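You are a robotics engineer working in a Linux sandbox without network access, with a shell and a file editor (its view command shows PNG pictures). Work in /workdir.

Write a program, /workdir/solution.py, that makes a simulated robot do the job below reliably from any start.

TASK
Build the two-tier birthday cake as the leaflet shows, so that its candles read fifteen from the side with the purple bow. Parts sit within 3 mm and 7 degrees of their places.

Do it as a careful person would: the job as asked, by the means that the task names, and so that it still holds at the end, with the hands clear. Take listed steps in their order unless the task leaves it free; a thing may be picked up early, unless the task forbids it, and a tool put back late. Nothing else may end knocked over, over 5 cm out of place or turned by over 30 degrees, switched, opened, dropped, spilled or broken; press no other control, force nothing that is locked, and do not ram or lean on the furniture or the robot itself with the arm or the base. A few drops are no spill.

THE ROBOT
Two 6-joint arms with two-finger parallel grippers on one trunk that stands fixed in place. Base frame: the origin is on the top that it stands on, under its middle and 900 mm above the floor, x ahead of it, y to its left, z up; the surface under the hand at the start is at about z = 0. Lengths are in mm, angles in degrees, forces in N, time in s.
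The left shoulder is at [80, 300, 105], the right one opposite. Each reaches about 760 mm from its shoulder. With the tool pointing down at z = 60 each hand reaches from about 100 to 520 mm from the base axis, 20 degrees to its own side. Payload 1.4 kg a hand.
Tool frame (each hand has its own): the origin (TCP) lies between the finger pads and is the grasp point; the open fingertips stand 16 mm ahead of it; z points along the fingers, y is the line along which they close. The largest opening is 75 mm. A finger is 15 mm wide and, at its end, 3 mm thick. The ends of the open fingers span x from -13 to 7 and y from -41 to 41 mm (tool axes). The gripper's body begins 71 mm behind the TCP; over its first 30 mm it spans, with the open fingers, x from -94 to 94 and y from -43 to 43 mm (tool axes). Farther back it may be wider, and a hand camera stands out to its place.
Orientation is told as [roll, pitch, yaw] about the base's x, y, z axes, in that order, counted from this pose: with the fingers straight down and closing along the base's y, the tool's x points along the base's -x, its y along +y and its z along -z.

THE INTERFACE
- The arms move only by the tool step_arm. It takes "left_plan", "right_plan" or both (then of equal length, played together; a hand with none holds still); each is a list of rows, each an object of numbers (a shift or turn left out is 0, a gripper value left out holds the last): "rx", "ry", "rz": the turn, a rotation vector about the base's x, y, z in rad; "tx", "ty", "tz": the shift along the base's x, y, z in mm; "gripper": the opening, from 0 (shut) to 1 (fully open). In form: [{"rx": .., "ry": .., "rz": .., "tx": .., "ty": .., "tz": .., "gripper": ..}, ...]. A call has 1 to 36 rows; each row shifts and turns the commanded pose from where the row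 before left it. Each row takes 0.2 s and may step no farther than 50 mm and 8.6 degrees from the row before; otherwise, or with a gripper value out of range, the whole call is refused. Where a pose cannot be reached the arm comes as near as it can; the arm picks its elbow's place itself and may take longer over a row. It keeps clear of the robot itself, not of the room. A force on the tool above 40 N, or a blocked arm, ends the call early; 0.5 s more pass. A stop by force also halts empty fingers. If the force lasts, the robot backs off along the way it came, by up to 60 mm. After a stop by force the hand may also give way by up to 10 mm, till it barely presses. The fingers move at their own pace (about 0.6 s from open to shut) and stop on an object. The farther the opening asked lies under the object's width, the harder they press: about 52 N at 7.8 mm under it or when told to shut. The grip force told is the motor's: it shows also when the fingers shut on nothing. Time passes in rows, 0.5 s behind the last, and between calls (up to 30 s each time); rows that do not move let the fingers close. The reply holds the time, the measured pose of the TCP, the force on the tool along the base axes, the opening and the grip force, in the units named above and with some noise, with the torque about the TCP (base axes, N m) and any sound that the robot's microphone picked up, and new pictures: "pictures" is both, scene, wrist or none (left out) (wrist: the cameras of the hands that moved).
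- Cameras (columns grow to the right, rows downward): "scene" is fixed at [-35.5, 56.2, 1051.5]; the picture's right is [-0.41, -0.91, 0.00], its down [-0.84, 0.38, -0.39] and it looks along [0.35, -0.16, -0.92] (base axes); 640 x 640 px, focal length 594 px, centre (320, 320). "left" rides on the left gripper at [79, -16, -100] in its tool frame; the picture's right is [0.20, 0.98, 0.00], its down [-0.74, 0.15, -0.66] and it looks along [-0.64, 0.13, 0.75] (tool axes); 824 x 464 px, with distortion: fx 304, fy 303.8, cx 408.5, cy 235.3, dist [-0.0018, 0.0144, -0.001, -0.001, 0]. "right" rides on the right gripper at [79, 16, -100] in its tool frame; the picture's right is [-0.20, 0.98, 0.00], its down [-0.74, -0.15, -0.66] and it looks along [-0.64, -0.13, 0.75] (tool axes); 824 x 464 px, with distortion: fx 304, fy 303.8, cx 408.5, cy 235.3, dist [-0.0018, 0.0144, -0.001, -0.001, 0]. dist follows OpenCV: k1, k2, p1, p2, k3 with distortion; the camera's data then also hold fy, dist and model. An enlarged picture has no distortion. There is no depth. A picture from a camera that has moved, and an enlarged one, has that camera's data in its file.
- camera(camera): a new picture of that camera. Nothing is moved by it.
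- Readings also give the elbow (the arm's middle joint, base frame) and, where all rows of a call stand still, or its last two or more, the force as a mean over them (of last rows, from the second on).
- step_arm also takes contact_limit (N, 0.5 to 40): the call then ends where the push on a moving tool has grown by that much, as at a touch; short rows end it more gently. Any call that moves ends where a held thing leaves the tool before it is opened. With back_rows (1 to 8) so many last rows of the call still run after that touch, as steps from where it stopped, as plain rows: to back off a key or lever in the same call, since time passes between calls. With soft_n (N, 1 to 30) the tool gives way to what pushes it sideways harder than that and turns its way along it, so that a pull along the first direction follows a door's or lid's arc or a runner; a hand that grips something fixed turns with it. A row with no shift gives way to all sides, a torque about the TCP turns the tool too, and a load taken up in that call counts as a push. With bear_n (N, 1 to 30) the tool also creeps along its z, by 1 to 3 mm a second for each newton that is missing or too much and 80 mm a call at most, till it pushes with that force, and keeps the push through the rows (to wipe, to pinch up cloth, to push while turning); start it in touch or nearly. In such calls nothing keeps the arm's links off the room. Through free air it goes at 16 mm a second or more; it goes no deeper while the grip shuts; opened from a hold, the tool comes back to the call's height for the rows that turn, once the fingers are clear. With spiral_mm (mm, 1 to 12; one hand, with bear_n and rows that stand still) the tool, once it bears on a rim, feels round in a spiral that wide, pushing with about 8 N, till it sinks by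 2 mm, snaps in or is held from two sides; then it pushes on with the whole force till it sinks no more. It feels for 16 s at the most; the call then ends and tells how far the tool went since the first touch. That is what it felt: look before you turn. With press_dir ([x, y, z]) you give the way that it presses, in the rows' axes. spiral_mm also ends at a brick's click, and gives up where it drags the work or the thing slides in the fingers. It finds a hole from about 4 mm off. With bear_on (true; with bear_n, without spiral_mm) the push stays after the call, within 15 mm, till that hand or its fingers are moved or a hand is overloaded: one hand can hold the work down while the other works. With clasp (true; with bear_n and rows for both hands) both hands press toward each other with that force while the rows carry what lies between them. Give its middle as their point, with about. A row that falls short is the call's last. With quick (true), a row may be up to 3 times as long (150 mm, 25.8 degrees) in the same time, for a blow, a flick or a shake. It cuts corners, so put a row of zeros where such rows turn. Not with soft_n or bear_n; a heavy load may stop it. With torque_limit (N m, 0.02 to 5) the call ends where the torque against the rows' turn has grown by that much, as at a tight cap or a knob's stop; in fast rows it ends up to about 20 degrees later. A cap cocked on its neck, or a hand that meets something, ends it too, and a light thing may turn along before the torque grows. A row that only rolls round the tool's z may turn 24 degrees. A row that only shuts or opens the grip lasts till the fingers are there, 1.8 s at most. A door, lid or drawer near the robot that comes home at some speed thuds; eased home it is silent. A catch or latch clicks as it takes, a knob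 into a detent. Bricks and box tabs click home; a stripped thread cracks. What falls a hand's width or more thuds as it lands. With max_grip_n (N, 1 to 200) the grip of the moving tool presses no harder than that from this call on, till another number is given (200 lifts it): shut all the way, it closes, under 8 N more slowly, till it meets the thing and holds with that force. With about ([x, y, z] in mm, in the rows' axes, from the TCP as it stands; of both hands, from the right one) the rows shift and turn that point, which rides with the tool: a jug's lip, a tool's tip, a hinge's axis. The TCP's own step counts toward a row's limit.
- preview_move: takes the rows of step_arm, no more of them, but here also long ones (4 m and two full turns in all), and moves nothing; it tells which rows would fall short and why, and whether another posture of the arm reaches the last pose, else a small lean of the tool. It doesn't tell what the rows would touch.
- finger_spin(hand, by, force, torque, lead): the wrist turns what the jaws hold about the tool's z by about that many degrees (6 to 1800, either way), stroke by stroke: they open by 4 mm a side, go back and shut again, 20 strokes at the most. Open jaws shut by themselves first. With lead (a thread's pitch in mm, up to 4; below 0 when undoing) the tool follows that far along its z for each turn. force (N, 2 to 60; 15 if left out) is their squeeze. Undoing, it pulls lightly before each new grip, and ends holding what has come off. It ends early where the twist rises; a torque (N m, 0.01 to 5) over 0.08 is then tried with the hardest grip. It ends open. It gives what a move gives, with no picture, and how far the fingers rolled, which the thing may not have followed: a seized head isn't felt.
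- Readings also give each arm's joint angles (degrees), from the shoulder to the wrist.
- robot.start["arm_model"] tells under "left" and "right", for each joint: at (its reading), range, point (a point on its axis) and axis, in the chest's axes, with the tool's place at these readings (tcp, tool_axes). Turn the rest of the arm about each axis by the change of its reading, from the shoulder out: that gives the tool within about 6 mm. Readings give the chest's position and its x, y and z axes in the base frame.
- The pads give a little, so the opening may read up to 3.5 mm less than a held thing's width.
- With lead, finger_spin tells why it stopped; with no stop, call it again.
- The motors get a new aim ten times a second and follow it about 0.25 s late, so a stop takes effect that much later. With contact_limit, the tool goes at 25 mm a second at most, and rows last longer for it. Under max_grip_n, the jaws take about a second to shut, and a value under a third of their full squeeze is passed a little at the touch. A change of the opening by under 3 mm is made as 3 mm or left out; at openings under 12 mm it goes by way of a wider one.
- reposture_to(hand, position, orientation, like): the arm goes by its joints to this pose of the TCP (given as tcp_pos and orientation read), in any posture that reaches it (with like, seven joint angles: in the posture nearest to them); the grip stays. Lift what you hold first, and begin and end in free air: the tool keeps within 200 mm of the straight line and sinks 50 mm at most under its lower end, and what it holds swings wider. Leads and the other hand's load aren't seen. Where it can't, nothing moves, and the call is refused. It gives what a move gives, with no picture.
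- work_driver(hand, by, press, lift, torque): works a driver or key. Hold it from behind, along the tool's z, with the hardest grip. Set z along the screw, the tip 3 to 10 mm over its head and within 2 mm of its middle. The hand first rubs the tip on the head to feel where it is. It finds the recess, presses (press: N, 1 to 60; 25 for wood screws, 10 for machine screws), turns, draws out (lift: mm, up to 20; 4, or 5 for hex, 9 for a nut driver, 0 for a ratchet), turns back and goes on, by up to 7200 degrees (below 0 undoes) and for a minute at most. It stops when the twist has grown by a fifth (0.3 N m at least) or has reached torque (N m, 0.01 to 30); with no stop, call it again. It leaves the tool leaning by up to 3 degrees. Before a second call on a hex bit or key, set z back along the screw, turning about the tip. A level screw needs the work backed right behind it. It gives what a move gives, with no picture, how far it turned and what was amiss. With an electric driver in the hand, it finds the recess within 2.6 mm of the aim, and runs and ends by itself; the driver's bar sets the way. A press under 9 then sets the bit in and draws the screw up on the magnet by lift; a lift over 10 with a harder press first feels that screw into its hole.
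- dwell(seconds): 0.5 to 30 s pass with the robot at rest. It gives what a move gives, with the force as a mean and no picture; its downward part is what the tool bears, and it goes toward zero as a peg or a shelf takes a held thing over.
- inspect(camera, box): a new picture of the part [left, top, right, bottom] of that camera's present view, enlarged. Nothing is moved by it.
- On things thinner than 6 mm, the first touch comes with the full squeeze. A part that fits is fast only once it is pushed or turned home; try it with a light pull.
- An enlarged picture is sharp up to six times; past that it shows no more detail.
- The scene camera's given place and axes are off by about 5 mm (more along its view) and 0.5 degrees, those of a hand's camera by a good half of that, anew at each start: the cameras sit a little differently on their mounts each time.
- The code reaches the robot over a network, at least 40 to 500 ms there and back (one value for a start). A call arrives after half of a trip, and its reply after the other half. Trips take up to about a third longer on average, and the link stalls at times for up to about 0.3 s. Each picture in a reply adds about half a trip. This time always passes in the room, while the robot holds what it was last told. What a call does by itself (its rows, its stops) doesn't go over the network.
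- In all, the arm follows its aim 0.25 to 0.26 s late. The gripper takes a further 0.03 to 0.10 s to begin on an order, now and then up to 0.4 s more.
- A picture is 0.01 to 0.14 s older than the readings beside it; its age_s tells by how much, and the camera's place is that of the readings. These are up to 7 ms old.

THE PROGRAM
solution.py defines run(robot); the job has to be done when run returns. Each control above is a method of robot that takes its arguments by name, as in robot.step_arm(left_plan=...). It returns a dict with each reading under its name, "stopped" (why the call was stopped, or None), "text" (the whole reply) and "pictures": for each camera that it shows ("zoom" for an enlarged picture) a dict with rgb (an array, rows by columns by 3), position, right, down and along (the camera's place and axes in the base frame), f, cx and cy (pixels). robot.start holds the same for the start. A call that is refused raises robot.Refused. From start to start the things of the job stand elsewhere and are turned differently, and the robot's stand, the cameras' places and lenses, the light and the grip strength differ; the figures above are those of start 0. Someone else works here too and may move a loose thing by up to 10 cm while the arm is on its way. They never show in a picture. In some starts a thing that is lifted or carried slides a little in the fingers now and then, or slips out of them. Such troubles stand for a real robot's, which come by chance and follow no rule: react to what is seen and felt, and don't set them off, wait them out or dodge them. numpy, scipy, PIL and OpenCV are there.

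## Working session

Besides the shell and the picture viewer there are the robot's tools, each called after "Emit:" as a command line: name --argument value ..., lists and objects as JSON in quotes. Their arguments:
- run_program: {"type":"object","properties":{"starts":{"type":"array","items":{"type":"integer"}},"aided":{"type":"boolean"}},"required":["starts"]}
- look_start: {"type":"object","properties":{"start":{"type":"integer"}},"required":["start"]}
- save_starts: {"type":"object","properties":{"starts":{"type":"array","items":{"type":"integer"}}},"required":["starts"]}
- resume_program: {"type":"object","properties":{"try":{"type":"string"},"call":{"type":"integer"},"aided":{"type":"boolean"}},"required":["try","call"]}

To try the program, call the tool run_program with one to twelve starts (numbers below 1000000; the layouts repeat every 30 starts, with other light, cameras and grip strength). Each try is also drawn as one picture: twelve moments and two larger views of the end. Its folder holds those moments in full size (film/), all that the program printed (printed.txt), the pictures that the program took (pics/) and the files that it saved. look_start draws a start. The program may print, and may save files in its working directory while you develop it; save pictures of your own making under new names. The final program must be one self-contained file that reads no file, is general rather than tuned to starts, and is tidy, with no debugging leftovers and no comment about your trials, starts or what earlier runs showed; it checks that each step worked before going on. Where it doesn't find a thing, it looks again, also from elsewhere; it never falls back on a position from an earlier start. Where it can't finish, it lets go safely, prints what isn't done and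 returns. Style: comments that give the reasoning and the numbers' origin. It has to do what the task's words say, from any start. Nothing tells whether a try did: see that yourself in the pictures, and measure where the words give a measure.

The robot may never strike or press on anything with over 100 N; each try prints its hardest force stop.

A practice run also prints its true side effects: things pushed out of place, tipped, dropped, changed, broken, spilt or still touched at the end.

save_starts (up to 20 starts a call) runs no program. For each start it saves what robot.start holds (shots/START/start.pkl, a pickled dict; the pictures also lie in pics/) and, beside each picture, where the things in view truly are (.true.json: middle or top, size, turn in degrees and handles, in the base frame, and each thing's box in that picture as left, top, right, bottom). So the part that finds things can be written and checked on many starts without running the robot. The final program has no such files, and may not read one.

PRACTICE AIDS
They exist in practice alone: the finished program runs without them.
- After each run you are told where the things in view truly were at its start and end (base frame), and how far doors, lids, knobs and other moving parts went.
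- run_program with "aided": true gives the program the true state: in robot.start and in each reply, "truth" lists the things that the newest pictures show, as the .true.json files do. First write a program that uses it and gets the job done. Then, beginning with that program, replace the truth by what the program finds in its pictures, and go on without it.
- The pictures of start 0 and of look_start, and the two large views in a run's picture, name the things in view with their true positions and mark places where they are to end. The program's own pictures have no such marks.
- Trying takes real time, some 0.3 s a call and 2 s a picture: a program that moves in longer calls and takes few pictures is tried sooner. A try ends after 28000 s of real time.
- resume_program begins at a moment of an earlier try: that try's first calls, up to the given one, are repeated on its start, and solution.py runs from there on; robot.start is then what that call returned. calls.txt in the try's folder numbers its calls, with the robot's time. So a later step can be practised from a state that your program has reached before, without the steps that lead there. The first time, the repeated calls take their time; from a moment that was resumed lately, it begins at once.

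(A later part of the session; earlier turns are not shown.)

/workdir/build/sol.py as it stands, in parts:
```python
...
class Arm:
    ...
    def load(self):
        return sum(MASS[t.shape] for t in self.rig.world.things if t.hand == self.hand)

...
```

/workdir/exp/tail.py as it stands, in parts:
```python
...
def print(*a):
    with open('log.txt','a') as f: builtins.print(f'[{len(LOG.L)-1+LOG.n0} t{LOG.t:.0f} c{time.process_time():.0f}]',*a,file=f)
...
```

Emit:
run_program --starts '[331,361,391,353,383,413]' --aided true

```text
start 331: the program ran to its end; ended at 607 s after 274 calls; force stops 0; side effects: none; picture: runs/060_start331/film.png
truly, at the start (base frame, mm): large pink cake middle [291.0, 61.0, 40.0], turned -93.0 degrees; white cake pillar middle [602.0, 355.0, 12.0], turned -116.0 degrees; white cake pillar middle [552.0, 425.0, 20.0], turned 95.0 degrees; white cake pillar middle [285.0, 214.0, 47.0], turned -101.0 degrees; white cake pillar middle [427.0, 289.0, 57.0], turned 25.0 degrees; red rose pick middle [667.0, 291.0, 11.0], turned -38.0 degrees; red rose pick middle [520.0, 175.0, 14.0], turned 21.0 degrees; yellow rose pick middle [438.0, 268.0, 32.0], turned 166.0 degrees; yellow rose pick middle [364.0, 479.0, 36.0], turned 100.0 degrees; small pink cake middle [316.0, -252.0, 73.0], turned -86.0 degrees; purple one candle middle [167.0, -199.0, 44.0], turned -86.0 degrees; purple five candle middle [172.0, -273.0, 44.0], turned -86.0 degrees; gold crown topper middle [239.0, -127.0, 19.0], turned -6.0 degrees; dark trimmings board middle [418.0, 355.0, 22.0], turned -90.0 degrees; dark tier board middle [273.0, -276.0, 15.0], turned -86.0 degrees; purple mug middle [612.0, -367.0, 46.0], turned -25.0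 degrees
truly, at the end (base frame, mm): large pink cake middle [209.0, 101.0, 40.0], turned -92.0 degrees; white cake pillar middle [602.0, 355.0, 12.0], turned -116.0 degrees; white cake pillar middle [552.0, 425.0, 20.0], turned 95.0 degrees; white cake pillar middle [285.0, 214.0, 47.0], turned -101.0 degrees; white cake pillar middle [427.0, 289.0, 57.0], turned 25.0 degrees; red rose pick middle [667.0, 291.0, 11.0], turned -38.0 degrees; red rose pick middle [324.0, -37.0, 22.0], turned -48.0 degrees; yellow rose pick middle [438.0, 268.0, 32.0], turned 166.0 degrees; yellow rose pick middle [364.0, 479.0, 36.0], turned 100.0 degrees; small pink cake middle [316.0, -252.0, 73.0], turned -86.0 degrees; purple one candle middle [167.0, -199.0, 44.0], turned -86.0 degrees; purple five candle middle [172.0, -273.0, 44.0], turned -86.0 degrees; gold crown topper middle [239.0, -127.0, 19.0], turned -6.0 degrees; dark trimmings board middle [418.0, 355.0, 22.0], turned -90.0 degrees; water bottle middle [678.0, 404.0, 106.0], turned -98.0 degrees; leaflet middle [558.0, -14.0, 133.0], turned -90.0 degrees
e 2806, in run
    done = job.build()
  File "solution.py", line 2943, in build
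    try: self.fill(places)
         ~~~~~~~~~^^^^^^^^
  File "solution.py", line 2902, in fill
    if LOG.t>T_CAP: raise TimeoutError('time cap')
                    ^^^^^^^^^^^^^^^^^^^^^^^^^^^^^^
TimeoutError: time cap

 | setbacks 1

start 361: the program ran to its end; ended at 389 s after 162 calls; force stops 0; side effects: none; picture: runs/060_start361/film.png
truly, at the start (base frame, mm): large pink cake middle [291.0, 61.0, 40.0], turned -93.0 degrees; white cake pillar middle [602.0, 355.0, 12.0], turned -116.0 degrees; white cake pillar middle [552.0, 425.0, 20.0], turned 95.0 degrees; white cake pillar middle [285.0, 214.0, 47.0], turned -101.0 degrees; white cake pillar middle [427.0, 289.0, 57.0], turned 25.0 degrees; red rose pick middle [667.0, 291.0, 11.0], turned -38.0 degrees; red rose pick middle [520.0, 175.0, 14.0], turned 21.0 degrees; yellow rose pick middle [438.0, 268.0, 32.0], turned 166.0 degrees; yellow rose pick middle [364.0, 479.0, 36.0], turned 100.0 degrees; small pink cake middle [316.0, -252.0, 73.0], turned -86.0 degrees; purple one candle middle [167.0, -199.0, 44.0], turned -86.0 degrees; purple five candle middle [172.0, -273.0, 44.0], turned -86.0 degrees; gold crown topper middle [239.0, -127.0, 19.0], turned -6.0 degrees; dark trimmings board middle [418.0, 355.0, 22.0], turned -90.0 degrees; dark tier board middle [273.0, -276.0, 15.0], turned -86.0 degrees; purple mug middle [612.0, -367.0, 46.0], turned -25.0 degrees
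truly, at the end (base frame, mm): large pink cake middle [291.0, 61.0, 40.0], turned -93.0 degrees; white cake pillar middle [602.0, 355.0, 12.0], turned -116.0 degrees; white cake pillar middle [552.0, 425.0, 20.0], turned 95.0 degrees; white cake pillar middle [285.0, 214.0, 47.0], turned -101.0 degrees; white cake pillar middle [427.0, 289.0, 57.0], turned 25.0 degrees; red rose pick middle [667.0, 291.0, 11.0], turned -38.0 degrees; red rose pick middle [287.0, -18.0, 80.0], turned 165.0 degrees; yellow rose pick middle [438.0, 268.0, 32.0], turned 166.0 degrees; yellow rose pick middle [364.0, 479.0, 36.0], turned 100.0 degrees; small pink cake middle [316.0, -252.0, 73.0], turned -86.0 degrees; purple one candle middle [167.0, -199.0, 44.0], turned -86.0 degrees; purple five candle middle [172.0, -273.0, 44.0], turned -86.0 degrees; gold crown topper middle [239.0, -127.0, 19.0], turned -6.0 degrees; dark tier board middle [273.0, -276.0, 15.0], turned -86.0 degrees; water bottle cap middle [382.0, 512.0, 7.0], turned -90.0 degrees; dark trimmings board middle [418.0, 355.0, 22.0], turned -90.0 degrees
[162 t389 c57] Not done: pillar, pillar, pillar, pillar, yellow rose, yellow rose, red rose, red ros | setbacks 0

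start 391: the program ran to its end; ended at 293 s after 125 calls; force stops 0; side effects: none; picture: runs/060_start391/film.png
truly, at the start (base frame, mm): large pink cake middle [291.0, 61.0, 40.0], turned -93.0 degrees; white cake pillar middle [602.0, 355.0, 12.0], turned -116.0 degrees; white cake pillar middle [552.0, 425.0, 20.0], turned 95.0 degrees; white cake pillar middle [285.0, 214.0, 47.0], turned -101.0 degrees; white cake pillar middle [427.0, 289.0, 57.0], turned 25.0 degrees; red rose pick middle [667.0, 291.0, 11.0], turned -38.0 degrees; red rose pick middle [520.0, 175.0, 14.0], turned 21.0 degrees; yellow rose pick middle [438.0, 268.0, 32.0], turned 166.0 degrees; yellow rose pick middle [364.0, 479.0, 36.0], turned 100.0 degrees; small pink cake middle [316.0, -252.0, 73.0], turned -86.0 degrees; purple one candle middle [167.0, -199.0, 44.0], turned -86.0 degrees; purple five candle middle [172.0, -273.0, 44.0], turned -86.0 degrees; gold crown topper middle [239.0, -127.0, 19.0], turned -6.0 degrees; dark trimmings board middle [418.0, 355.0, 22.0], turned -90.0 degrees; dark tier board middle [273.0, -276.0, 15.0], turned -86.0 degrees; purple mug middle [612.0, -367.0, 46.0], turned -25.0 degrees
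truly, at the end (base frame, mm): large pink cake middle [291.0, 61.0, 40.0], turned -93.0 degrees; white cake pillar middle [602.0, 355.0, 12.0], turned -116.0 degrees; white cake pillar middle [552.0, 425.0, 20.0], turned 95.0 degrees; white cake pillar middle [285.0, 214.0, 47.0], turned -101.0 degrees; white cake pillar middle [427.0, 289.0, 57.0], turned 25.0 degrees; red rose pick middle [667.0, 291.0, 11.0], turned -38.0 degrees; red rose pick middle [287.0, -19.0, 80.0], turned -114.0 degrees; yellow rose pick middle [348.0, 551.0, 22.0], turned 64.0 degrees; small pink cake middle [316.0, -252.0, 73.0], turned -86.0 degrees; purple one candle middle [167.0, -199.0, 44.0], turned -86.0 degrees; purple five candle middle [172.0, -273.0, 44.0], turned -86.0 degrees; gold crown topper middle [239.0, -127.0, 19.0], turned -6.0 degrees; dark tier board middle [273.0, -276.0, 15.0], turned -86.0 degrees; water bottle cap middle [383.0, 512.0, 7.0], turned -90.0 degrees; dark trimmings board middle [418.0, 355.0, 22.0], turned -90.0 degrees
[125 t293 c56] Not done: pillar, pillar, pillar, pillar, yellow rose, yellow rose, red rose, red ros | setbacks 0

start 353: the program ran to its end; ended at 368 s after 161 calls; force stops 0; side effects: none; picture: runs/060_start353/film.png
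truly, at the start (base frame, mm): large pink cake middle [223.0, -29.0, 40.0], turned -97.0 degrees; white cake pillar middle [431.0, 169.0, 57.0], turned -49.0 degrees; white cake pillar middle [535.0, 349.0, 57.0], turned 57.0 degrees; white cake pillar middle [396.0, 295.0, 57.0], turned -110.0 degrees; white cake pillar middle [528.0, 66.0, 15.0], turned -2.0 degrees; red rose pick middle [612.0, 329.0, 11.0], turned -79.0 degrees; red rose pick middle [534.0, 175.0, 32.0], turned 156.0 degrees; yellow rose pick middle [328.0, 232.0, 34.0], turned -92.0 degrees; yellow rose pick middle [293.0, 296.0, 21.0], turned 7.0 degrees; small pink cake middle [321.0, -324.0, 73.0], turned -87.0 degrees; purple one candle middle [172.0, -268.0, 44.0], turned -87.0 degrees; purple five candle middle [176.0, -343.0, 44.0], turned -87.0 degrees; gold crown topper middle [179.0, -397.0, 45.0], turned -17.0 degrees; dark trimmings board middle [418.0, 255.0, 22.0], turned -90.0 degrees; water bottle cap middle [382.0, 412.0, 7.0], turned -90.0 degrees; dark tier board middle [277.0, -347.0, 15.0], turned -87.0 degrees
truly, at the end (base frame, mm): large pink cake middle [223.0, -29.0, 40.0], turned -97.0 degrees; white cake pillar middle [535.0, 349.0, 57.0], turned 57.0 degrees; white cake pillar middle [396.0, 295.0, 57.0], turned -110.0 degrees; white cake pillar middle [187.0, -57.0, 95.0], turned -95.0 degrees; red rose pick middle [612.0, 329.0, 11.0], turned -79.0 degrees; yellow rose pick middle [328.0, 232.0, 34.0], turned -92.0 degrees; yellow rose pick middle [293.0, 296.0, 21.0], turned 7.0 degrees; small pink cake middle [321.0, -324.0, 73.0], turned -87.0 degrees; purple one candle middle [172.0, -268.0, 44.0], turned -87.0 degrees; purple five candle middle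 [176.0, -343.0, 44.0], turned -87.0 degrees; gold crown topper middle [179.0, -397.0, 45.0], turned -17.0 degrees; dark tier board middle [277.0, -347.0, 15.0], turned -87.0 degrees; water bottle cap middle [382.0, 412.0, 7.0], turned -90.0 degrees; dark trimmings board middle [418.0, 255.0, 22.0], turned -90.0 degrees
[161 t368 c82] Not done: pillar, pillar, pillar, pillar, yellow rose, yellow rose, red rose, red ros | setbacks 0

start 383: the program ran to its end; ended at 342 s after 151 calls; force stops 0; side effects: none; picture: runs/060_start383/film.png
truly, at the start (base frame, mm): large pink cake middle [223.0, -29.0, 40.0], turned -97.0 degrees; white cake pillar middle [431.0, 169.0, 57.0], turned -49.0 degrees; white cake pillar middle [535.0, 349.0, 57.0], turned 57.0 degrees; white cake pillar middle [396.0, 295.0, 57.0], turned -110.0 degrees; white cake pillar middle [528.0, 66.0, 15.0], turned -2.0 degrees; red rose pick middle [612.0, 329.0, 11.0], turned -79.0 degrees; red rose pick middle [534.0, 175.0, 32.0], turned 156.0 degrees; yellow rose pick middle [328.0, 232.0, 34.0], turned -92.0 degrees; yellow rose pick middle [293.0, 296.0, 21.0], turned 7.0 degrees; small pink cake middle [321.0, -324.0, 73.0], turned -87.0 degrees; purple one candle middle [172.0, -268.0, 44.0], turned -87.0 degrees; purple five candle middle [176.0, -343.0, 44.0], turned -87.0 degrees; gold crown topper middle [179.0, -397.0, 45.0], turned -17.0 degrees; dark trimmings board middle [418.0, 255.0, 22.0], turned -90.0 degrees; water bottle cap middle [382.0, 412.0, 7.0], turned -90.0 degrees; dark tier board middle [277.0, -347.0, 15.0], turned -87.0 degrees
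truly, at the end (base frame, mm): large pink cake middle [222.0, -29.0, 40.0], turned -98.0 degrees; white cake pillar middle [431.0, 169.0, 57.0], turned -49.0 degrees; white cake pillar middle [535.0, 349.0, 57.0], turned 57.0 degrees; white cake pillar middle [396.0, 295.0, 57.0], turned -110.0 degrees; white cake pillar middle [186.0, -57.0, 95.0], turned -151.0 degrees; red rose pick middle [612.0, 329.0, 11.0], turned -79.0 degrees; red rose pick middle [534.0, 175.0, 32.0], turned 156.0 degrees; yellow rose pick middle [328.0, 232.0, 34.0], turned -92.0 degrees; yellow rose pick middle [293.0, 296.0, 21.0], turned 7.0 degrees; small pink cake middle [321.0, -324.0, 73.0], turned -87.0 degrees; purple one candle middle [172.0, -268.0, 44.0], turned -87.0 degrees; purple five candle middle [176.0, -343.0, 44.0], turned -87.0 degrees; gold crown topper middle [179.0, -397.0, 45.0], turned -17.0 degrees; dark tier board middle [277.0, -347.0, 15.0], turned -87.0 degrees; water bottle cap middle [382.0, 412.0, 7.0], turned -90.0 degrees
[151 t342 c80] Not done: pillar, pillar, pillar, pillar, yellow rose, yellow rose, red rose, red ros | setbacks 0

start 413: the program ran to its end; ended at 397 s after 177 calls; force stops 0; side effects: none; picture: runs/060_start413/film.png
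truly, at the start (base frame, mm): large pink cake middle [223.0, -29.0, 40.0], turned -97.0 degrees; white cake pillar middle [431.0, 169.0, 57.0], turned -49.0 degrees; white cake pillar middle [535.0, 349.0, 57.0], turned 57.0 degrees; white cake pillar middle [396.0, 295.0, 57.0], turned -110.0 degrees; white cake pillar middle [528.0, 66.0, 15.0], turned -2.0 degrees; red rose pick middle [612.0, 329.0, 11.0], turned -79.0 degrees; red rose pick middle [534.0, 175.0, 32.0], turned 156.0 degrees; yellow rose pick middle [328.0, 232.0, 34.0], turned -92.0 degrees; yellow rose pick middle [293.0, 296.0, 21.0], turned 7.0 degrees; small pink cake middle [321.0, -324.0, 73.0], turned -87.0 degrees; purple one candle middle [172.0, -268.0, 44.0], turned -87.0 degrees; purple five candle middle [176.0, -343.0, 44.0], turned -87.0 degrees; gold crown topper middle [179.0, -397.0, 45.0], turned -17.0 degrees; dark trimmings board middle [418.0, 255.0, 22.0], turned -90.0 degrees; water bottle cap middle [382.0, 412.0, 7.0], turned -90.0 degrees; dark tier board middle [277.0, -347.0, 15.0], turned -87.0 degrees
truly, at the end (base frame, mm): large pink cake middle [223.0, -29.0, 40.0], turned -97.0 degrees; white cake pillar middle [535.0, 349.0, 57.0], turned 57.0 degrees; white cake pillar middle [396.0, 295.0, 57.0], turned -110.0 degrees; white cake pillar middle [187.0, -57.0, 95.0], turned -105.0 degrees; red rose pick middle [612.0, 329.0, 11.0], turned -79.0 degrees; red rose pick middle [534.0, 175.0, 32.0], turned 156.0 degrees; yellow rose pick middle [328.0, 232.0, 34.0], turned -92.0 degrees; yellow rose pick middle [293.0, 296.0, 21.0], turned 7.0 degrees; small pink cake middle [321.0, -324.0, 73.0], turned -87.0 degrees; purple one candle middle [172.0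, -268.0, 44.0], turned -87.0 degrees; purple five candle middle [176.0, -343.0, 44.0], turned -87.0 degrees; gold crown topper middle [179.0, -397.0, 45.0], turned -17.0 degrees; dark tier board middle [277.0, -347.0, 15.0], turned -87.0 degrees; water bottle cap middle [382.0, 412.0, 7.0], turned -90.0 degrees
[177 t397 c84] Not done: pillar, pillar, pillar, pillar, yellow rose, yellow rose, red rose, red ros | setbacks 0
```

```bash
cd /workdir; for s in 331 361 391 353 383 413; do echo == $s; grep -v "  see" runs/060_start$s/log.txt | cut -c1-200 | head -60; done
```

```text
== 331
[69 t177 c50] find_missing [('candle 1', 1.2, [168, -199, 43], 0), ('candle 5', 1.12, [173, -273, 43], 0), ('yellow rose', 0.94, [363, 480, 35], 4), ('yellow rose', 0.78, [451, 273, 16], 41), ('red ro
[80 t226 c53] tent pillar 0.36 [511. 216.  15.] 4 3
[80 t226 c55] tent red rose 0.36 [525. 177.  13.] 134 3
[80 t226 c55] plan_pick red rose left cost inf w30 z33 lean 170 at None from [540. 162.   4.] tilt 67 (0s)
[80 t226 c56] plan_pick red rose left cost inf w30 z33 lean 170 at None from [540. 162.   4.] tilt 67 (1s)
[80 t226 c59] plan_pull red rose left cost 59.4 w26 z42 lean 55 at None (2s)
[91 t253 c59] shut (26.5, 23.5) (0s)
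[96 t261 c59] gauge gr (0s)
[96 t261 c59] plan_held red rose right cost 7.5 w30 z44 lean 40 at [289. 108. 148.] (0s)
[103 t278 c60] gauge gr (0s)
[106 t281 c60] gauge r (0s)
[112 t288 c60] shut (30.4, 23.2) (0s)
[117 t293 c60] gauge r (0s)
[122 t303 c60] gauge gr (0s)
[122 t303 c60] plan_held red rose right cost 2.3 w32 z43 lean 43 at None (0s)
[126 t312 c60] change_side True (0s)
[128 t313 c60] gauge gr doubt 2.26 (0s)
[130 t320 c61] change_side True (0s)
[132 t322 c61] gauge gr doubt 0.67 (0s)
[136 t325 c61] gauge gr doubt 0.73 (0s)
[138 t327 c61] poke (array([ 0.1, -0.9, -4.8]), [-1.7, -1.6, 0.4]) (0s)
[145 t333 c61] gauge r doubt 1.96 (0s)
[145 t333 c61] let go [-0.3 -0.5 -3.8] [0.6, -0.5, 1.9]
[164 t368 c62] SETBACK the red rose is not seen in its place
[180 t402 c62] find_missing [] (0s)
[197 t436 c64] find_missing [] (1s)
[214 t474 c69] tent pillar 0.35 [505. 215.  15.] 4 5
[214 t474 c72] tent red rose 0.06 [495. 123.  13.] 164 5
[214 t474 c72] seek red rose (10s)
[234 t509 c78] tent pillar 0.43 [529. 195.  15.] -3 6
[234 t509 c82] tent red rose 0.04 [493. 129.  13.] 144 6
[254 t558 c87] tent pillar 0.39 [507. 216.  15.] 4 6
[254 t558 c91] tent red rose 0.05 [498. 127.  13.] 153 6
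[274 t607 c96] tent pillar 0.40 [519. 216.  15.] 4 6
[274 t607 c100] tent red rose 0.06 [496. 132.  13.] 156 6
[274 t607 c100] Traceback (most recent call last):
  File "solution.py", line 2916, in run
    else: _run(LOG)
          ~~~~^^^^^
  File "solution.py", line 2806, in run
    done = job.build()
  File "solution.py", line 2943, in build
    try: self.fill(places)
         ~~~~~~~~~^^^^^^^^
  File "solution.py", line 2902, in fill
    if LOG.t>T_CAP: raise TimeoutError('time cap')
                    ^^^^^^^^^^^^^^^^^^^^^^^^^^^^^^
TimeoutError: time cap

== 361
[67 t179 c41] find_missing [('candle 1', 1.19, [168, -199, 44], 1), ('candle 5', 1.13, [174, -274, 43], 1), ('yellow rose', 0.96, [362, 479, 35], 3), ('yellow rose', 0.94, [437, 268, 32], 138), ('red 
[87 t243 c47] tent pillar 0.39 [511. 216.  15.] 4 6
[87 t243 c51] tent red rose 0.45 [522. 175.  13.] 113 6
[87 t243 c52] plan_pick red rose left cost inf w30 z33 lean 170 at None from [531. 155.   4.] tilt 67 (0s)
[87 t243 c52] plan_pick red rose left cost inf w30 z33 lean 170 at None from [531. 155.   4.] tilt 67 (1s)
[87 t243 c55] plan_pull red rose left cost 60.2 w26 z43 lean 48 at None (3s)
[100 t280 c55] shut (26.5, 23.4) (0s)
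[105 t288 c55] gauge gr (0s)
[105 t288 c55] plan_held red rose right cost 8.0 w30 z44 lean 40 at [ 379. -160.  111.] (0s)
[111 t304 c55] gauge gr (0s)
[114 t307 c55] gauge r (0s)
[117 t312 c55] shut (30.5, 23.3) (0s)
[122 t318 c56] gauge r (0s)
[126 t324 c56] gauge gr (0s)
[126 t324 c56] plan_held red rose right cost 2.6 w32 z43 lean 42 at None (0s)
[132 t343 c56] change_side True (0s)
[134 t345 c56] gauge gr doubt 1.89 (0s)
[136 t353 c56] change_side True (0s)
[138 t355 c56] gauge gr doubt 0.50 (0s)
[142 t359 c57] gauge gr doubt 0.55 (0s)
[144 t362 c57] poke (array([-0.1, -1.1, -5. ]), [-3.3, -0.3, 0.9]) (0s)
[152 t370 c57] gauge r doubt 1.85 (0s)
[152 t370 c57] let go [-0.2 -1.   1.4] [1.1, -1.8, 3.6]
[158 t377 c57] sits red rose True [ 0.2 -0.3  0.3] tilt 0.1 
[158 t377 c57] sits red rose True [ 0.2 -0.3  0.3] tilt 0.1 
[158 t377 c57] sits red rose True [ 0.2 -0.3  0.3] tilt 0.1 
[158 t377 c57] PLACED
[162 t389 c57] Not done: pillar, pillar, pillar, pillar, yellow rose, yellow rose, red rose, red rose, small cake, crown, candle 1, candle 5.
== 391
[63 t150 c40] find_missing [('candle 1', 1.19, [168, -199, 44], 1), ('candle 5', 1.14, [174, -273, 44], 2), ('yellow rose', 0.95, [364, 480, 35], 2), ('yellow rose', 0.94, [438, 269, 32], 136), ('red 
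[83 t214 c47] tent pillar 0.35 [512. 215.  15.] 4 6
[83 t214 c51] tent red rose 0.45 [521. 174.  13.] 104 6
[83 t214 c51] plan_pick red rose left cost inf w30 z33 lean 170 at None from [527. 153.   4.] tilt 67 (0s)
[83 t214 c52] plan_pick red rose left cost inf w30 z33 lean 170 at None from [527. 153.   4.] tilt 67 (1s)
[83 t214 c54] plan_pull red rose left cost 61.6 w26 z47 lean 24 at None (3s)
[93 t242 c55] shut (28.3, 21.8) (0s)
[98 t250 c55] gauge gr (0s)
[98 t250 c55] plan_held red rose left cost 6.5 w30 z49 lean 30 at None (0s)
[102 t264 c55] change_side True (0s)
[104 t265 c55] gauge gr doubt 0.38 (0s)
[108 t268 c55] gauge gr doubt 0.32 (0s)
[109 t269 c55] poke (array([-0.9,  0.5, -5.6]), [-0.6, 1.7, 0.5]) (0s)
[115 t274 c55] gauge r doubt 1.91 (0s)
[115 t274 c55] let go [ 0.9 -0.1 -2.3] [-0.2, 0.1, 2.1]
[121 t280 c56] sits red rose True [ 0.2  0.5 -0.6] tilt 0.5 
[121 t280 c56] sits red rose True [ 0.2  0.5 -0.6] tilt 0.5 
[121 t280 c56] sits red rose True [ 0.2  0.5 -0.6] tilt 0.5 
[121 t280 c56] PLACED
[125 t293 c56] Not done: pillar, pillar, pillar, pillar, yellow rose, yellow rose, red rose, red rose, small cake, crown, candle 1, candle 5.
== 353
[79 t203 c66] find_missing [('candle 1', 1.21, [173, -268, 44], 1), ('candle 5', 1.17, [177, -342, 44], 1), ('yellow rose', 1.02, [296, 296, 20], 60), ('yellow rose', 0.82, [331, 233, 32], 1), ('red r
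[79 t203 c66] drop [ 610. -445.   44.]
[99 t263 c72] tent pillar 0.55 [531.  66.  15.] -90 6
[99 t263 c76] tent red rose -0.02 [487.  33.  13.] 144 6
[99 t263 c76] plan_pick pillar left cost inf w24 z79 lean 160 at None from [531. 113.  15.] tilt 90 (0s)
[99 t263 c77] plan_pick pillar left cost inf w24 z79 lean 160 at None from [531. 113.  15.] tilt 90 (0s)
[99 t263 c79] plan_pull pillar left cost 61.6 w10 z15 lean 101 at None (2s)
[110 t293 c79] shut (13.0, 18.0) (0s)
[115 t301 c80] refind 0.83 (0s)
[115 t301 c80] gauge w (0s)
[115 t301 c81] plan_held pillar right cost 5.1 w24 z90 lean 30 at [405. -32. 162.] (1s)
[121 t316 c81] gauge w (0s)
[124 t318 c81] gauge w (0s)
[127 t322 c81] shut (23.0, 22.1) (0s)
[132 t326 c81] gauge w (0s)
[132 t326 c81] plan_held pillar right cost 0.5 w25 z91 lean 31 at None (0s)
[136 t338 c81] change_side True (0s)
[138 t340 c81] gauge w doubt 0.34 (0s)
[142 t343 c81] gauge w doubt 0.30 (0s)
[143 t344 c81] poke (array([-0.5, -0.8, -5.9]), [-1.0, 0.1, 0.0]) (0s)
[151 t350 c82] gauge w doubt 0.54 (0s)
[151 t350 c82] let go [ 0.1 -0.6 -0.1] [1.1, 2.8, 2.5]
[157 t355 c82] sits pillar True [ 0.1 -0.7 -0.5] tilt 0.2 
[157 t355 c82] sits pillar True [ 0.1 -0.7 -0.5] tilt 0.2 
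[157 t355 c82] sits pillar True [ 0.1 -0.7 -0.5] tilt 0.2 
[157 t355 c82] PLACED
[161 t368 c82] Not done: pillar, pillar, pillar, pillar, yellow rose, yellow rose, red rose, red rose, small cake, crown, candle 1, candle 5.
== 383
[63 t159 c65] find_missing [('candle 1', 1.15, [171, -267, 43], 1), ('candle 5', 1.07, [175, -343, 43], 1), ('yellow rose', 1.01, [293, 296, 20], 61), ('yellow rose', 0.81, [329, 230, 31], 4), ('red r
[63 t159 c65] drop [ 612. -446.   45.]
[80 t217 c69] tent pillar 0.52 [529.  68.  15.] -90 5
[80 t217 c73] tent red rose 0.04 [480.  26.  13.] 177 5
[80 t217 c73] plan_pick pillar left cost inf w24 z79 lean 160 at None from [529. 115.  15.] tilt 90 (0s)
[80 t217 c73] plan_pick pillar left cost inf w24 z79 lean 160 at None from [529. 115.  15.] tilt 90 (0s)
[80 t217 c76] plan_pull pillar left cost 60.1 w10 z15 lean 101 at None (2s)
[90 t244 c76] shut (12.8, 19.1) (0s)
[95 t254 c76] refind 0.25 (0s)
[95 t254 c76] gauge FAIL (0s)
[100 t266 c77] refind 0.6 (0s)
[100 t266 c77] gauge w (1s)
[100 t266 c78] plan_held pillar right cost 5.0 w24 z90 lean 40 at [199. 157. 114.] (1s)
[106 t280 c79] refind 0.89 (0s)
[106 t280 c79] gauge w (1s)
[109 t284 c79] gauge w (0s)
[112 t289 c79] shut (23.0, 20.8) (0s)
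[117 t293 c79] gauge w (0s)
[117 t293 c79] plan_held pillar right cost 0.5 w25 z90 lean 41 at None (0s)
[122 t308 c79] change_side True (0s)
[124 t310 c79] gauge w doubt 0.42 (0s)
[128 t313 c80] gauge w doubt 0.36 (0s)
[131 t316 c80] poke (array([ 1.3, -1.5, -5.7]), [0.1, -0.5, -1.6]) (0s)
[141 t324 c80] gauge w doubt 0.76 (0s)
[141 t324 c80] let go [ 1.  -1.3 -1.4] [-0.6, -1.0, 3.6]
[147 t330 c80] sits pillar True [ 0.  -0.9  0. ] tilt 0.6 
[147 t330 c80] sits pillar True [ 0.  -0.9  0. ] tilt 0.6 
[147 t330 c80] sits pillar True [ 0.  -0.9  0. ] tilt 0.6 
[147 t330 c80] PLACED
[151 t342 c80] Not done: pillar, pillar, pillar, pillar, yellow rose, yellow rose, red rose, red rose, small cake, crown, candle 1, candle 5.
== 413
[76 t183 c67] find_missing [('candle 1', 1.19, [172, -269, 44], 1), ('candle 5', 1.14, [175, -344, 43], 2), ('yellow rose', 1.04, [293, 294, 21], 63), ('yellow rose', 0.82, [328, 230, 32], 1), ('red r
[98 t256 c73] tent pillar 0.53 [530.  65.  15.] -90 6
[98 t256 c77] tent red rose 0.05 [491.  20.  13.] -153 6
[98 t256 c77] plan_pick pillar left cost inf w24 z79 lean 160 at None from [530. 112.  15.] tilt 90 (0s)
[98 t256 c77] plan_pick pillar left cost inf w24 z79 lean 160 at None from [530. 112.  15.] tilt 90 (0s)
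[98 t256 c79] plan_pull pillar left cost 60.7 w10 z15 lean 102 at None (2s)
[108 t284 c80] shut (13.0, 18.9) (0s)
[113 t294 c80] refind 0.32 (0s)
[113 t294 c80] gauge FAIL (0s)
[118 t305 c81] refind 0.35 (0s)
[118 t305 c81] gauge FAIL (1s)
[122 t310 c81] refind 0.54 (0s)
[122 t310 c81] gauge FAIL (1s)
[127 t321 c82] refind 0.8 (0s)
[127 t321 c82] gauge w (1s)
[127 t321 c83] plan_held pillar right cost 5.0 w24 z90 lean 30 at [231.  93. 122.] (1s)
[136 t346 c83] gauge w (0s)
[139 t348 c83] gauge w (0s)
[142 t352 c83] shut (22.9, 21.1) (0s)
[147 t357 c83] gauge w (0s)
[147 t357 c83] plan_held pillar right cost 0.5 w25 z90 lean 30 at None (0s)
[151 t367 c83] change_side True (0s)
[153 t369 c84] gauge w doubt 0.35 (0s)
[157 t372 c84] gauge w doubt 0.30 (0s)
[158 t373 c84] poke (array([ 0.4, -2.4, -4.3]), [-1.0, -0.5, 0.2]) (0s)
[167 t380 c84] gauge w doubt 0.53 (0s)
[167 t380 c84] let go [ 0.6  1.3 -0.7] [2.5, 0.4, 3.2]
[173 t385 c84] sits pillar True [ 0.8  1.1 -0.8] tilt 0.6 
[173 t385 c84] sits pillar True [ 0.8  1.1 -0.8] tilt 0.6 
[173 t385 c84] sits pillar True [ 0.8  1.1 -0.8] tilt 0.6 
[173 t385 c84] PLACED
[177 t397 c84] Not done: pillar, pillar, pillar, pillar, yellow rose, yellow rose, red rose, red rose, small cake, crown, candle 1, candle 5.
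```

View /workdir/runs/060_start331/film.png

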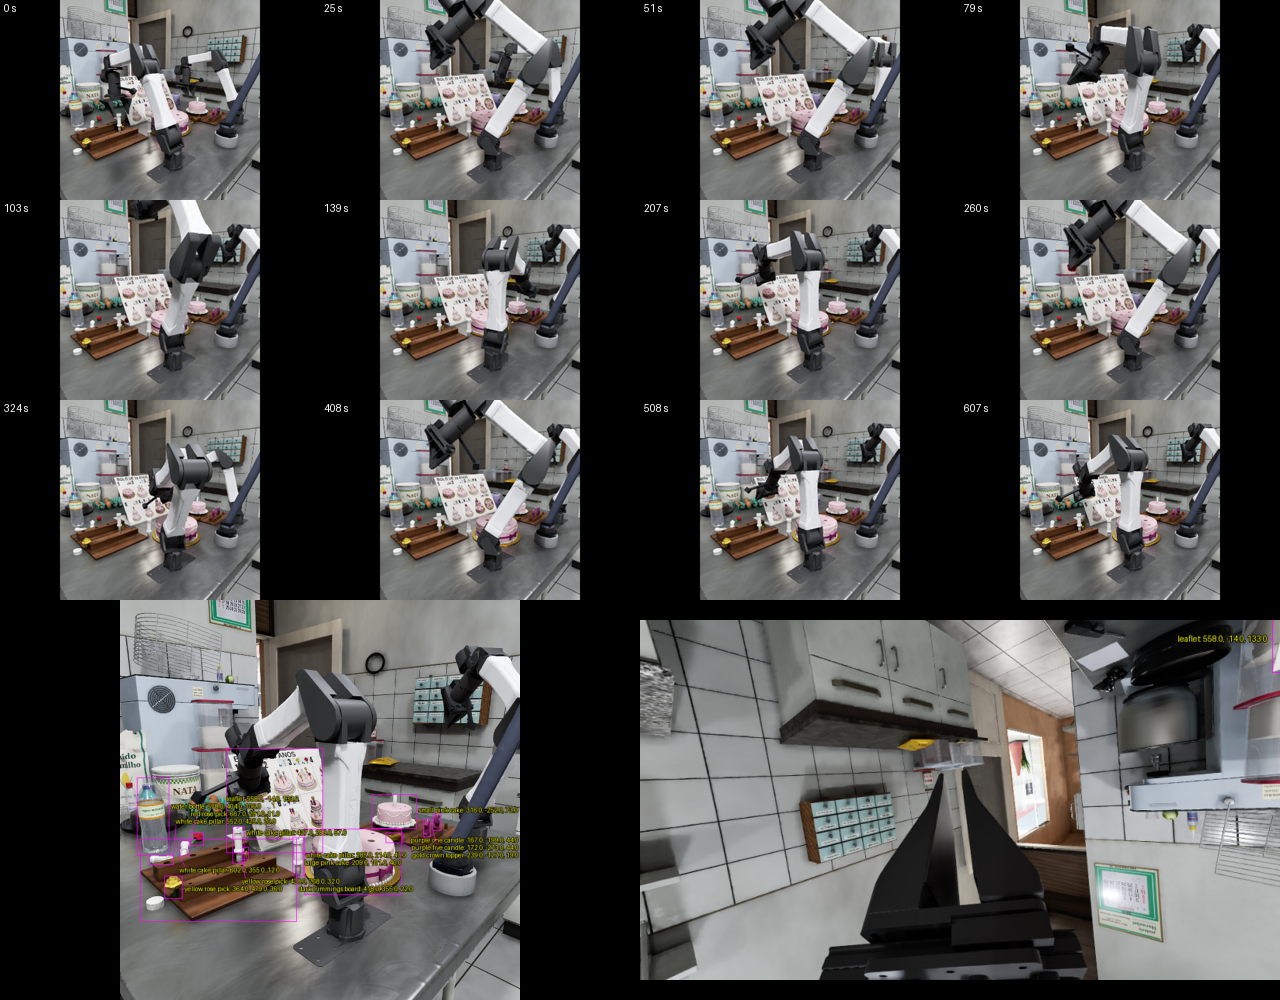

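```bash
cd /workdir; cat runs/060_start331/log.txt | cut -c1-170 | awk '{n=substr($1,2)+0; if(n>=80&&n<=200)print}'; python3 - <<'E'
import pickle
L=pickle.load(open('runs/060_start331/log.pkl','rb'))
last=None
for i,(n,k,r) in enumerate(L):
    for t in r.get('truth',[]):
        if t['name']=='large pink cake':
            c=[round(x) for x in t['centre']]
            if c!=last: print(i,n,r.get('time'),c,t.get('yaw'),list(t.keys()) if last is None else '');last=c
E
```

```text
[80 t226 c53] tent pillar 0.36 [511. 216.  15.] 4 3
[80 t226 c55] tent red rose 0.36 [525. 177.  13.] 134 3
[80 t226 c55] plan_pick red rose left cost inf w30 z33 lean 170 at None from [540. 162.   4.] tilt 67 (0s)
[80 t226 c56] plan_pick red rose left cost inf w30 z33 lean 170 at None from [540. 162.   4.] tilt 67 (1s)
[80 t226 c59] plan_pull red rose left cost 59.4 w26 z42 lean 55 at None (2s)
[91 t253 c59] shut (26.5, 23.5) (0s)
[96 t261 c59]   see l red rose left 0.92 n113/128 s1.7 [ 1.1  2.   0.5  4.4 -3.6  0. ] err [-0.   0.  -0.9] tilt 62/60
[96 t261 c59] gauge gr (0s)
[96 t261 c59] plan_held red rose right cost 7.5 w30 z44 lean 40 at [289. 108. 148.] (0s)
[103 t278 c60]   see r red rose left 0.96 n114/162 s0.3 [-0.5  0.1  0.2 -0.1 -0.4 -0. ] err [ 0.4 -0.2 -1.2] tilt 54/55
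[103 t278 c60]   see l red rose left 0.97 n112/128 s0.5 [ 0.  -0.1 -0.3  0.4 -0.9 -0. ] err [ 0.2 -0.  -1.5] tilt 53/56
[103 t278 c60] gauge gr (0s)
[106 t281 c60]   see r red rose left 0.92 n118/176 s0.2 [-0.1  0.1  0.  -0.1 -0.  -0. ] err [ 0.2  0.  -0.6] tilt 53/56
[106 t281 c60] gauge r (0s)
[112 t288 c60] shut (30.4, 23.2) (0s)
[117 t293 c60]   see r red rose right 0.94 n164/197 s0.3 [-0.5 -0.   0.1 -0.  -0.6  0. ] err [ 0.2 -0.3 -0.5] tilt 54/56
[117 t293 c60] gauge r (0s)
[122 t303 c60]   see l red rose right 0.98 n64/76 s0.6 [ 0.2  0.3 -0.1  3.3 -0.7 -0. ] err [ 0.  -0.3 -0.8] tilt 55/56
[122 t303 c60]   see r red rose right 0.94 n159/197 s0.1 [-0.1 -0.1  0.   0.  -0.1 -0. ] err [-0.1 -0.4 -0.5] tilt 55/56
[122 t303 c60] gauge gr (0s)
[122 t303 c60] plan_held red rose right cost 2.3 w32 z43 lean 43 at None (0s)
[126 t312 c60] change_side True (0s)
[128 t313 c60]   see l red rose right 0.94 n75/85 s0.7 [ 0.6 -0.3  0.   3.2  0.3 -0. ] err [ 0.  -0.7 -0.7] tilt 3/4
[128 t313 c60]   see r red rose right 0.94 n161/196 s0.4 [ 0.2  0.6 -0.1 -0.5  0.1 -0. ] err [ 0.6 -1.  -0.7] tilt 3/4
[128 t313 c60] gauge gr doubt 2.26 (0s)
[130 t320 c61] change_side True (0s)
[131 t320 c61]   see l large cake  0.29 n96/192 s1.3 [ 1.  -0.5 -1.1 -0.1 -0.3  0. ] err [ 82.4 -40.   -0. ] tilt 0/0
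[132 t322 c61]   see r large cake  0.07 n134/183 s0.2 [-0.1  0.  -0.   0.   0.   0. ] err [ 82.4 -40.   -0. ] tilt 0/0
[132 t322 c61]   see l red rose right 0.92 n69/82 s1.7 [-0.8  0.5 -0.1 -4.5  1.9  0.1] err [ 0.4 -1.2 -0.3] tilt 3/4
[132 t322 c61]   see r red rose right 0.96 n159/197 s0.3 [-0.1 -0.  -0.   0.  -0.1 -0. ] err [ 0.4 -1.2 -0.4] tilt 3/4
[132 t322 c61] gauge gr doubt 0.67 (0s)
[135 t324 c61]   see l large cake  0.18 n96/192 s1.0 [ 0.4 -0.2 -0.3 -0.  -0.1  0. ] err [ 82.4 -40.   -0. ] tilt 0/0
[136 t325 c61]   see r large cake  0.08 n125/178 s0.4 [-0.3  0.1 -0.1  0.   0.  -0. ] err [ 82.4 -40.   -0. ] tilt 0/0
[136 t325 c61]   see l red rose right 0.92 n70/84 s0.9 [-0.  -0.6  0.1 -0.3 -0.   0. ] err [-0.4 -0.5  0.4] tilt 1/1
[136 t325 c61]   see r red rose right 0.96 n159/197 s0.2 [-0.1  0.  -0.  -0.  -0.1 -0. ] err [ 0.5 -0.4  0.4] tilt 1/1
[136 t325 c61] gauge gr doubt 0.73 (0s)
[138 t327 c61] poke (array([ 0.1, -0.9, -4.8]), [-1.7, -1.6, 0.4]) (0s)
[144 t332 c61]   see l large cake  0.21 n84/192 s1.1 [ 0.4 -0.2 -0.4 -0.  -0.1  0. ] err [ 82.4 -40.   -0. ] tilt 0/0
[145 t333 c61]   see r large cake  0.10 n85/170 s0.9 [-0.8  0.2 -0.   0.   0.  -0.1] err [ 82.4 -40.   -0. ] tilt 0/0
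[145 t333 c61]   see l red rose right 0.89 n30/86 s0.2 [-0.2  0.2 -0.2  0.2 -0.3  0. ] err [-0.  -0.4 -0.2] tilt 1/0
[145 t333 c61]   see r red rose right 0.94 n159/194 s0.2 [-0.4  0.   0.1 -0.1 -0.2 -0. ] err [ 1.   0.  -0.2] tilt 1/0
[145 t333 c61] gauge r doubt 1.96 (0s)
[145 t333 c61] let go [-0.3 -0.5 -3.8] [0.6, -0.5, 1.9]
[150 t337 c61]   see l large cake  0.17 n84/191 s0.5 [-0.1 -0.3 -0.1 -0.  -0.   0.1] err [ 82.4 -40.   -0. ] tilt 0/0
[150 t337 c61]   see l red rose  0.27 n48/85 s0.4 [-0.  -0.1 -1.1  0.1  0.  -0. ] err [-36.3  19.4  57.7] tilt 0/137
[151 t338 c61]   see r large cake  0.07 n105/186 s0.4 [-0.2  0.2 -0.1  0.  -0.  -0. ] err [ 82.4 -40.   -0. ] tilt 0/0
[151 t338 c61]   see r red rose  0.07 n169/169 s0.1 [ 0.   0.1 -0.1 -0.   0.  -0. ] err [-36.3  19.4  57.7] tilt 0/137
[156 t347 c61]   see l large cake  0.20 n120/196 s1.1 [ 0.9 -0.2 -0.6 -0.  -0.2 -0. ] err [ 82.4 -40.   -0. ] tilt 0/0
[156 t347 c61]   see l red rose  0.30 n48/85 s0.9 [-0.4  0.3 -3.3 -0.3 -0.1  0. ] err [-36.3  19.4  57.7] tilt 0/137
[159 t356 c61]   see l large cake  0.14 n124/189 s0.6 [ 0.6 -0.1 -0.4 -0.  -0.1 -0. ] err [ 82.4 -40.   -0. ] tilt 0/0
[159 t356 c61]   see l red rose  0.14 n92/114 s0.8 [-1.  -0.6 -2.3  0.5 -0.7 -0. ] err [-36.3  19.4  57.7] tilt 0/137
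[164 t368 c62]   see r large cake  0.09 n177/207 s0.9 [-0.6 -0.5  0.5 -0.1  0.1 -0. ] err [ 82.4 -40.   -0. ] tilt 0/0
[164 t368 c62]   see r red rose  0.32 n91/120 s1.3 [ 0.9  2.5 -2.5 -0.7  0.1  0. ] err [-36.3  19.4  57.7] tilt 0/137
[164 t368 c62] SETBACK the red rose is not seen in its place
[169 t379 c62]   see l large cake  0.22 n103/180 s0.9 [-1.8  0.8  0.2  0.   0.   0.5] err [ 82.4 -40.   -0. ] tilt 0/0
[172 t386 c62]   see l large cake  0.09 n105/190 s0.2 [ 0.  -0.2  0.1  0.  -0.   0.1] err [ 82.4 -40.   -0. ] tilt 0/0
[177 t397 c62]   see r large cake  0.11 n147/207 s1.0 [ 2.5 -0.5 -0.4  0.  -0.1  0.2] err [ 82.4 -40.   -0. ] tilt 0/0
[180 t402 c62]   see r large cake  0.24 n136/202 s1.6 [ 3.6  1.  -1.1  0.2 -0.1  0.3] err [ 82.4 -40.   -0. ] tilt 0/0
[180 t402 c62] find_missing [] (0s)
[185 t414 c62]   see l large cake  0.18 n178/209 s0.6 [-0.2  1.  -0.1  0.  -0.   0.4] err [ 82.4 -40.   -0. ] tilt 0/0
[188 t418 c63]   see l large cake  0.12 n78/203 s0.7 [-0.5  1.6  0.   0.   0.  -0.3] err [ 82.4 -40.   -0. ] tilt 0/0
[191 t423 c63]   see l large cake  0.09 n132/187 s0.2 [-0.4 -0.4  0.  -0.  -0.   0.1] err [ 82.4 -40.   -0. ] tilt 0/0
[194 t430 c63]   see l large cake  0.13 n129/211 s1.5 [-3.  -0.3  0.4  0.   0.1  1. ] err [ 82.4 -40.   -0. ] tilt 0/0
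[197 t436 c63]   see l large cake  0.10 n172/211 s0.6 [-0.9 -1.2 -0.   0.  -0.  -0.1] err [ 82.4 -40.   -0. ] tilt 0/0
[197 t436 c64] find_missing [] (1s)
0 start 0.0 [291, 61, 40] -93.0 ['name', 'centre', 'size', 'yaw', 'tilt', 'foot_top_z']
130 step_arm 319.7 [209, 101, 40] -92.0 
```

```bash
cd /workdir; python3 - <<'E'
import pickle,numpy as np
L=pickle.load(open('runs/060_start331/log.pkl','rb'))
for i in range(122,134):
    n,k,r=L[i]
    print(i,n,{a:(len(b) if isinstance(b,list) else b) for a,b in k.items()},r.get('time'),r.get('left_tcp_pos'),r.get('left_force'),r.get('right_tcp_pos'),r.get('right_force'),r.get('stopped'),[[round(x) for x in t['centre']] for t in r.get('truth',[]) if t['name']=='large pink cake'], [l for l in r['text'].split('\n') if 'sound' in l.lower() or 'heard' in l.lower()])
E
```

```text
122 step_arm {'right_plan': 1, 'pictures': 'wrist'} 303.2 [179.0, 117.6, 262.2] [-2.7, -0.7, 1.7] [280.9, 79.3, 181.4] [1.5, -0.3, -0.1] None [[291, 61, 40]] []
123 preview_move {'right_plan': 14} None None None None None None [[291, 61, 40]] []
124 step_arm {'right_plan': 15} 307.2 [179.0, 117.6, 261.9] [-1.5, -0.8, 2.5] [289.9, -20.0, 142.0] [2.4, 1.6, 0.0] None [[291, 61, 40]] []
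125 preview_move {'left_plan': 16} None None None None None None [[291, 61, 40]] []
126 step_arm {'left_plan': 17} 311.5 [237.6, 46.5, 156.8] [0.8, 3.9, -2.2] [289.8, -20.5, 141.8] [2.5, 1.4, 0.0] None [[291, 61, 40]] []
127 step_arm {'left_plan': 1, 'pictures': 'wrist'} 312.3 [238.0, 46.3, 157.5] [0.6, 4.1, -1.9] [289.8, -20.5, 141.8] [2.0, 1.6, 0.2] None [[291, 61, 40]] []
128 step_arm {'right_plan': 1, 'pictures': 'wrist'} 313.2 [238.0, 46.2, 157.6] [0.4, 4.4, -1.6] [289.8, -20.5, 141.9] [2.8, 1.3, -0.4] None [[291, 61, 40]] []
129 preview_move {'left_plan': 27} None None None None None None [[291, 61, 40]] []
130 step_arm {'left_plan': 28} 319.7 [288.4, 56.3, 177.2] [2.8, -1.6, 1.7] [289.8, -20.9, 141.8] [2.3, 0.7, 0.5] None [[209, 101, 40]] []
131 step_arm {'left_plan': 1, 'pictures': 'wrist'} 320.5 [288.6, 56.2, 178.3] [1.9, -2.7, 2.7] [289.8, -20.9, 141.8] [2.5, 0.9, -0.3] None [[209, 101, 40]] []
132 step_arm {'right_plan': 1, 'pictures': 'wrist'} 321.5 [288.6, 56.3, 178.2] [2.1, -2.3, 0.7] [289.8, -21.0, 141.8] [2.7, 1.3, 0.1] None [[209, 101, 40]] []
133 preview_move {'right_plan': 2} None None None None None None [[209, 101, 40]] []
```

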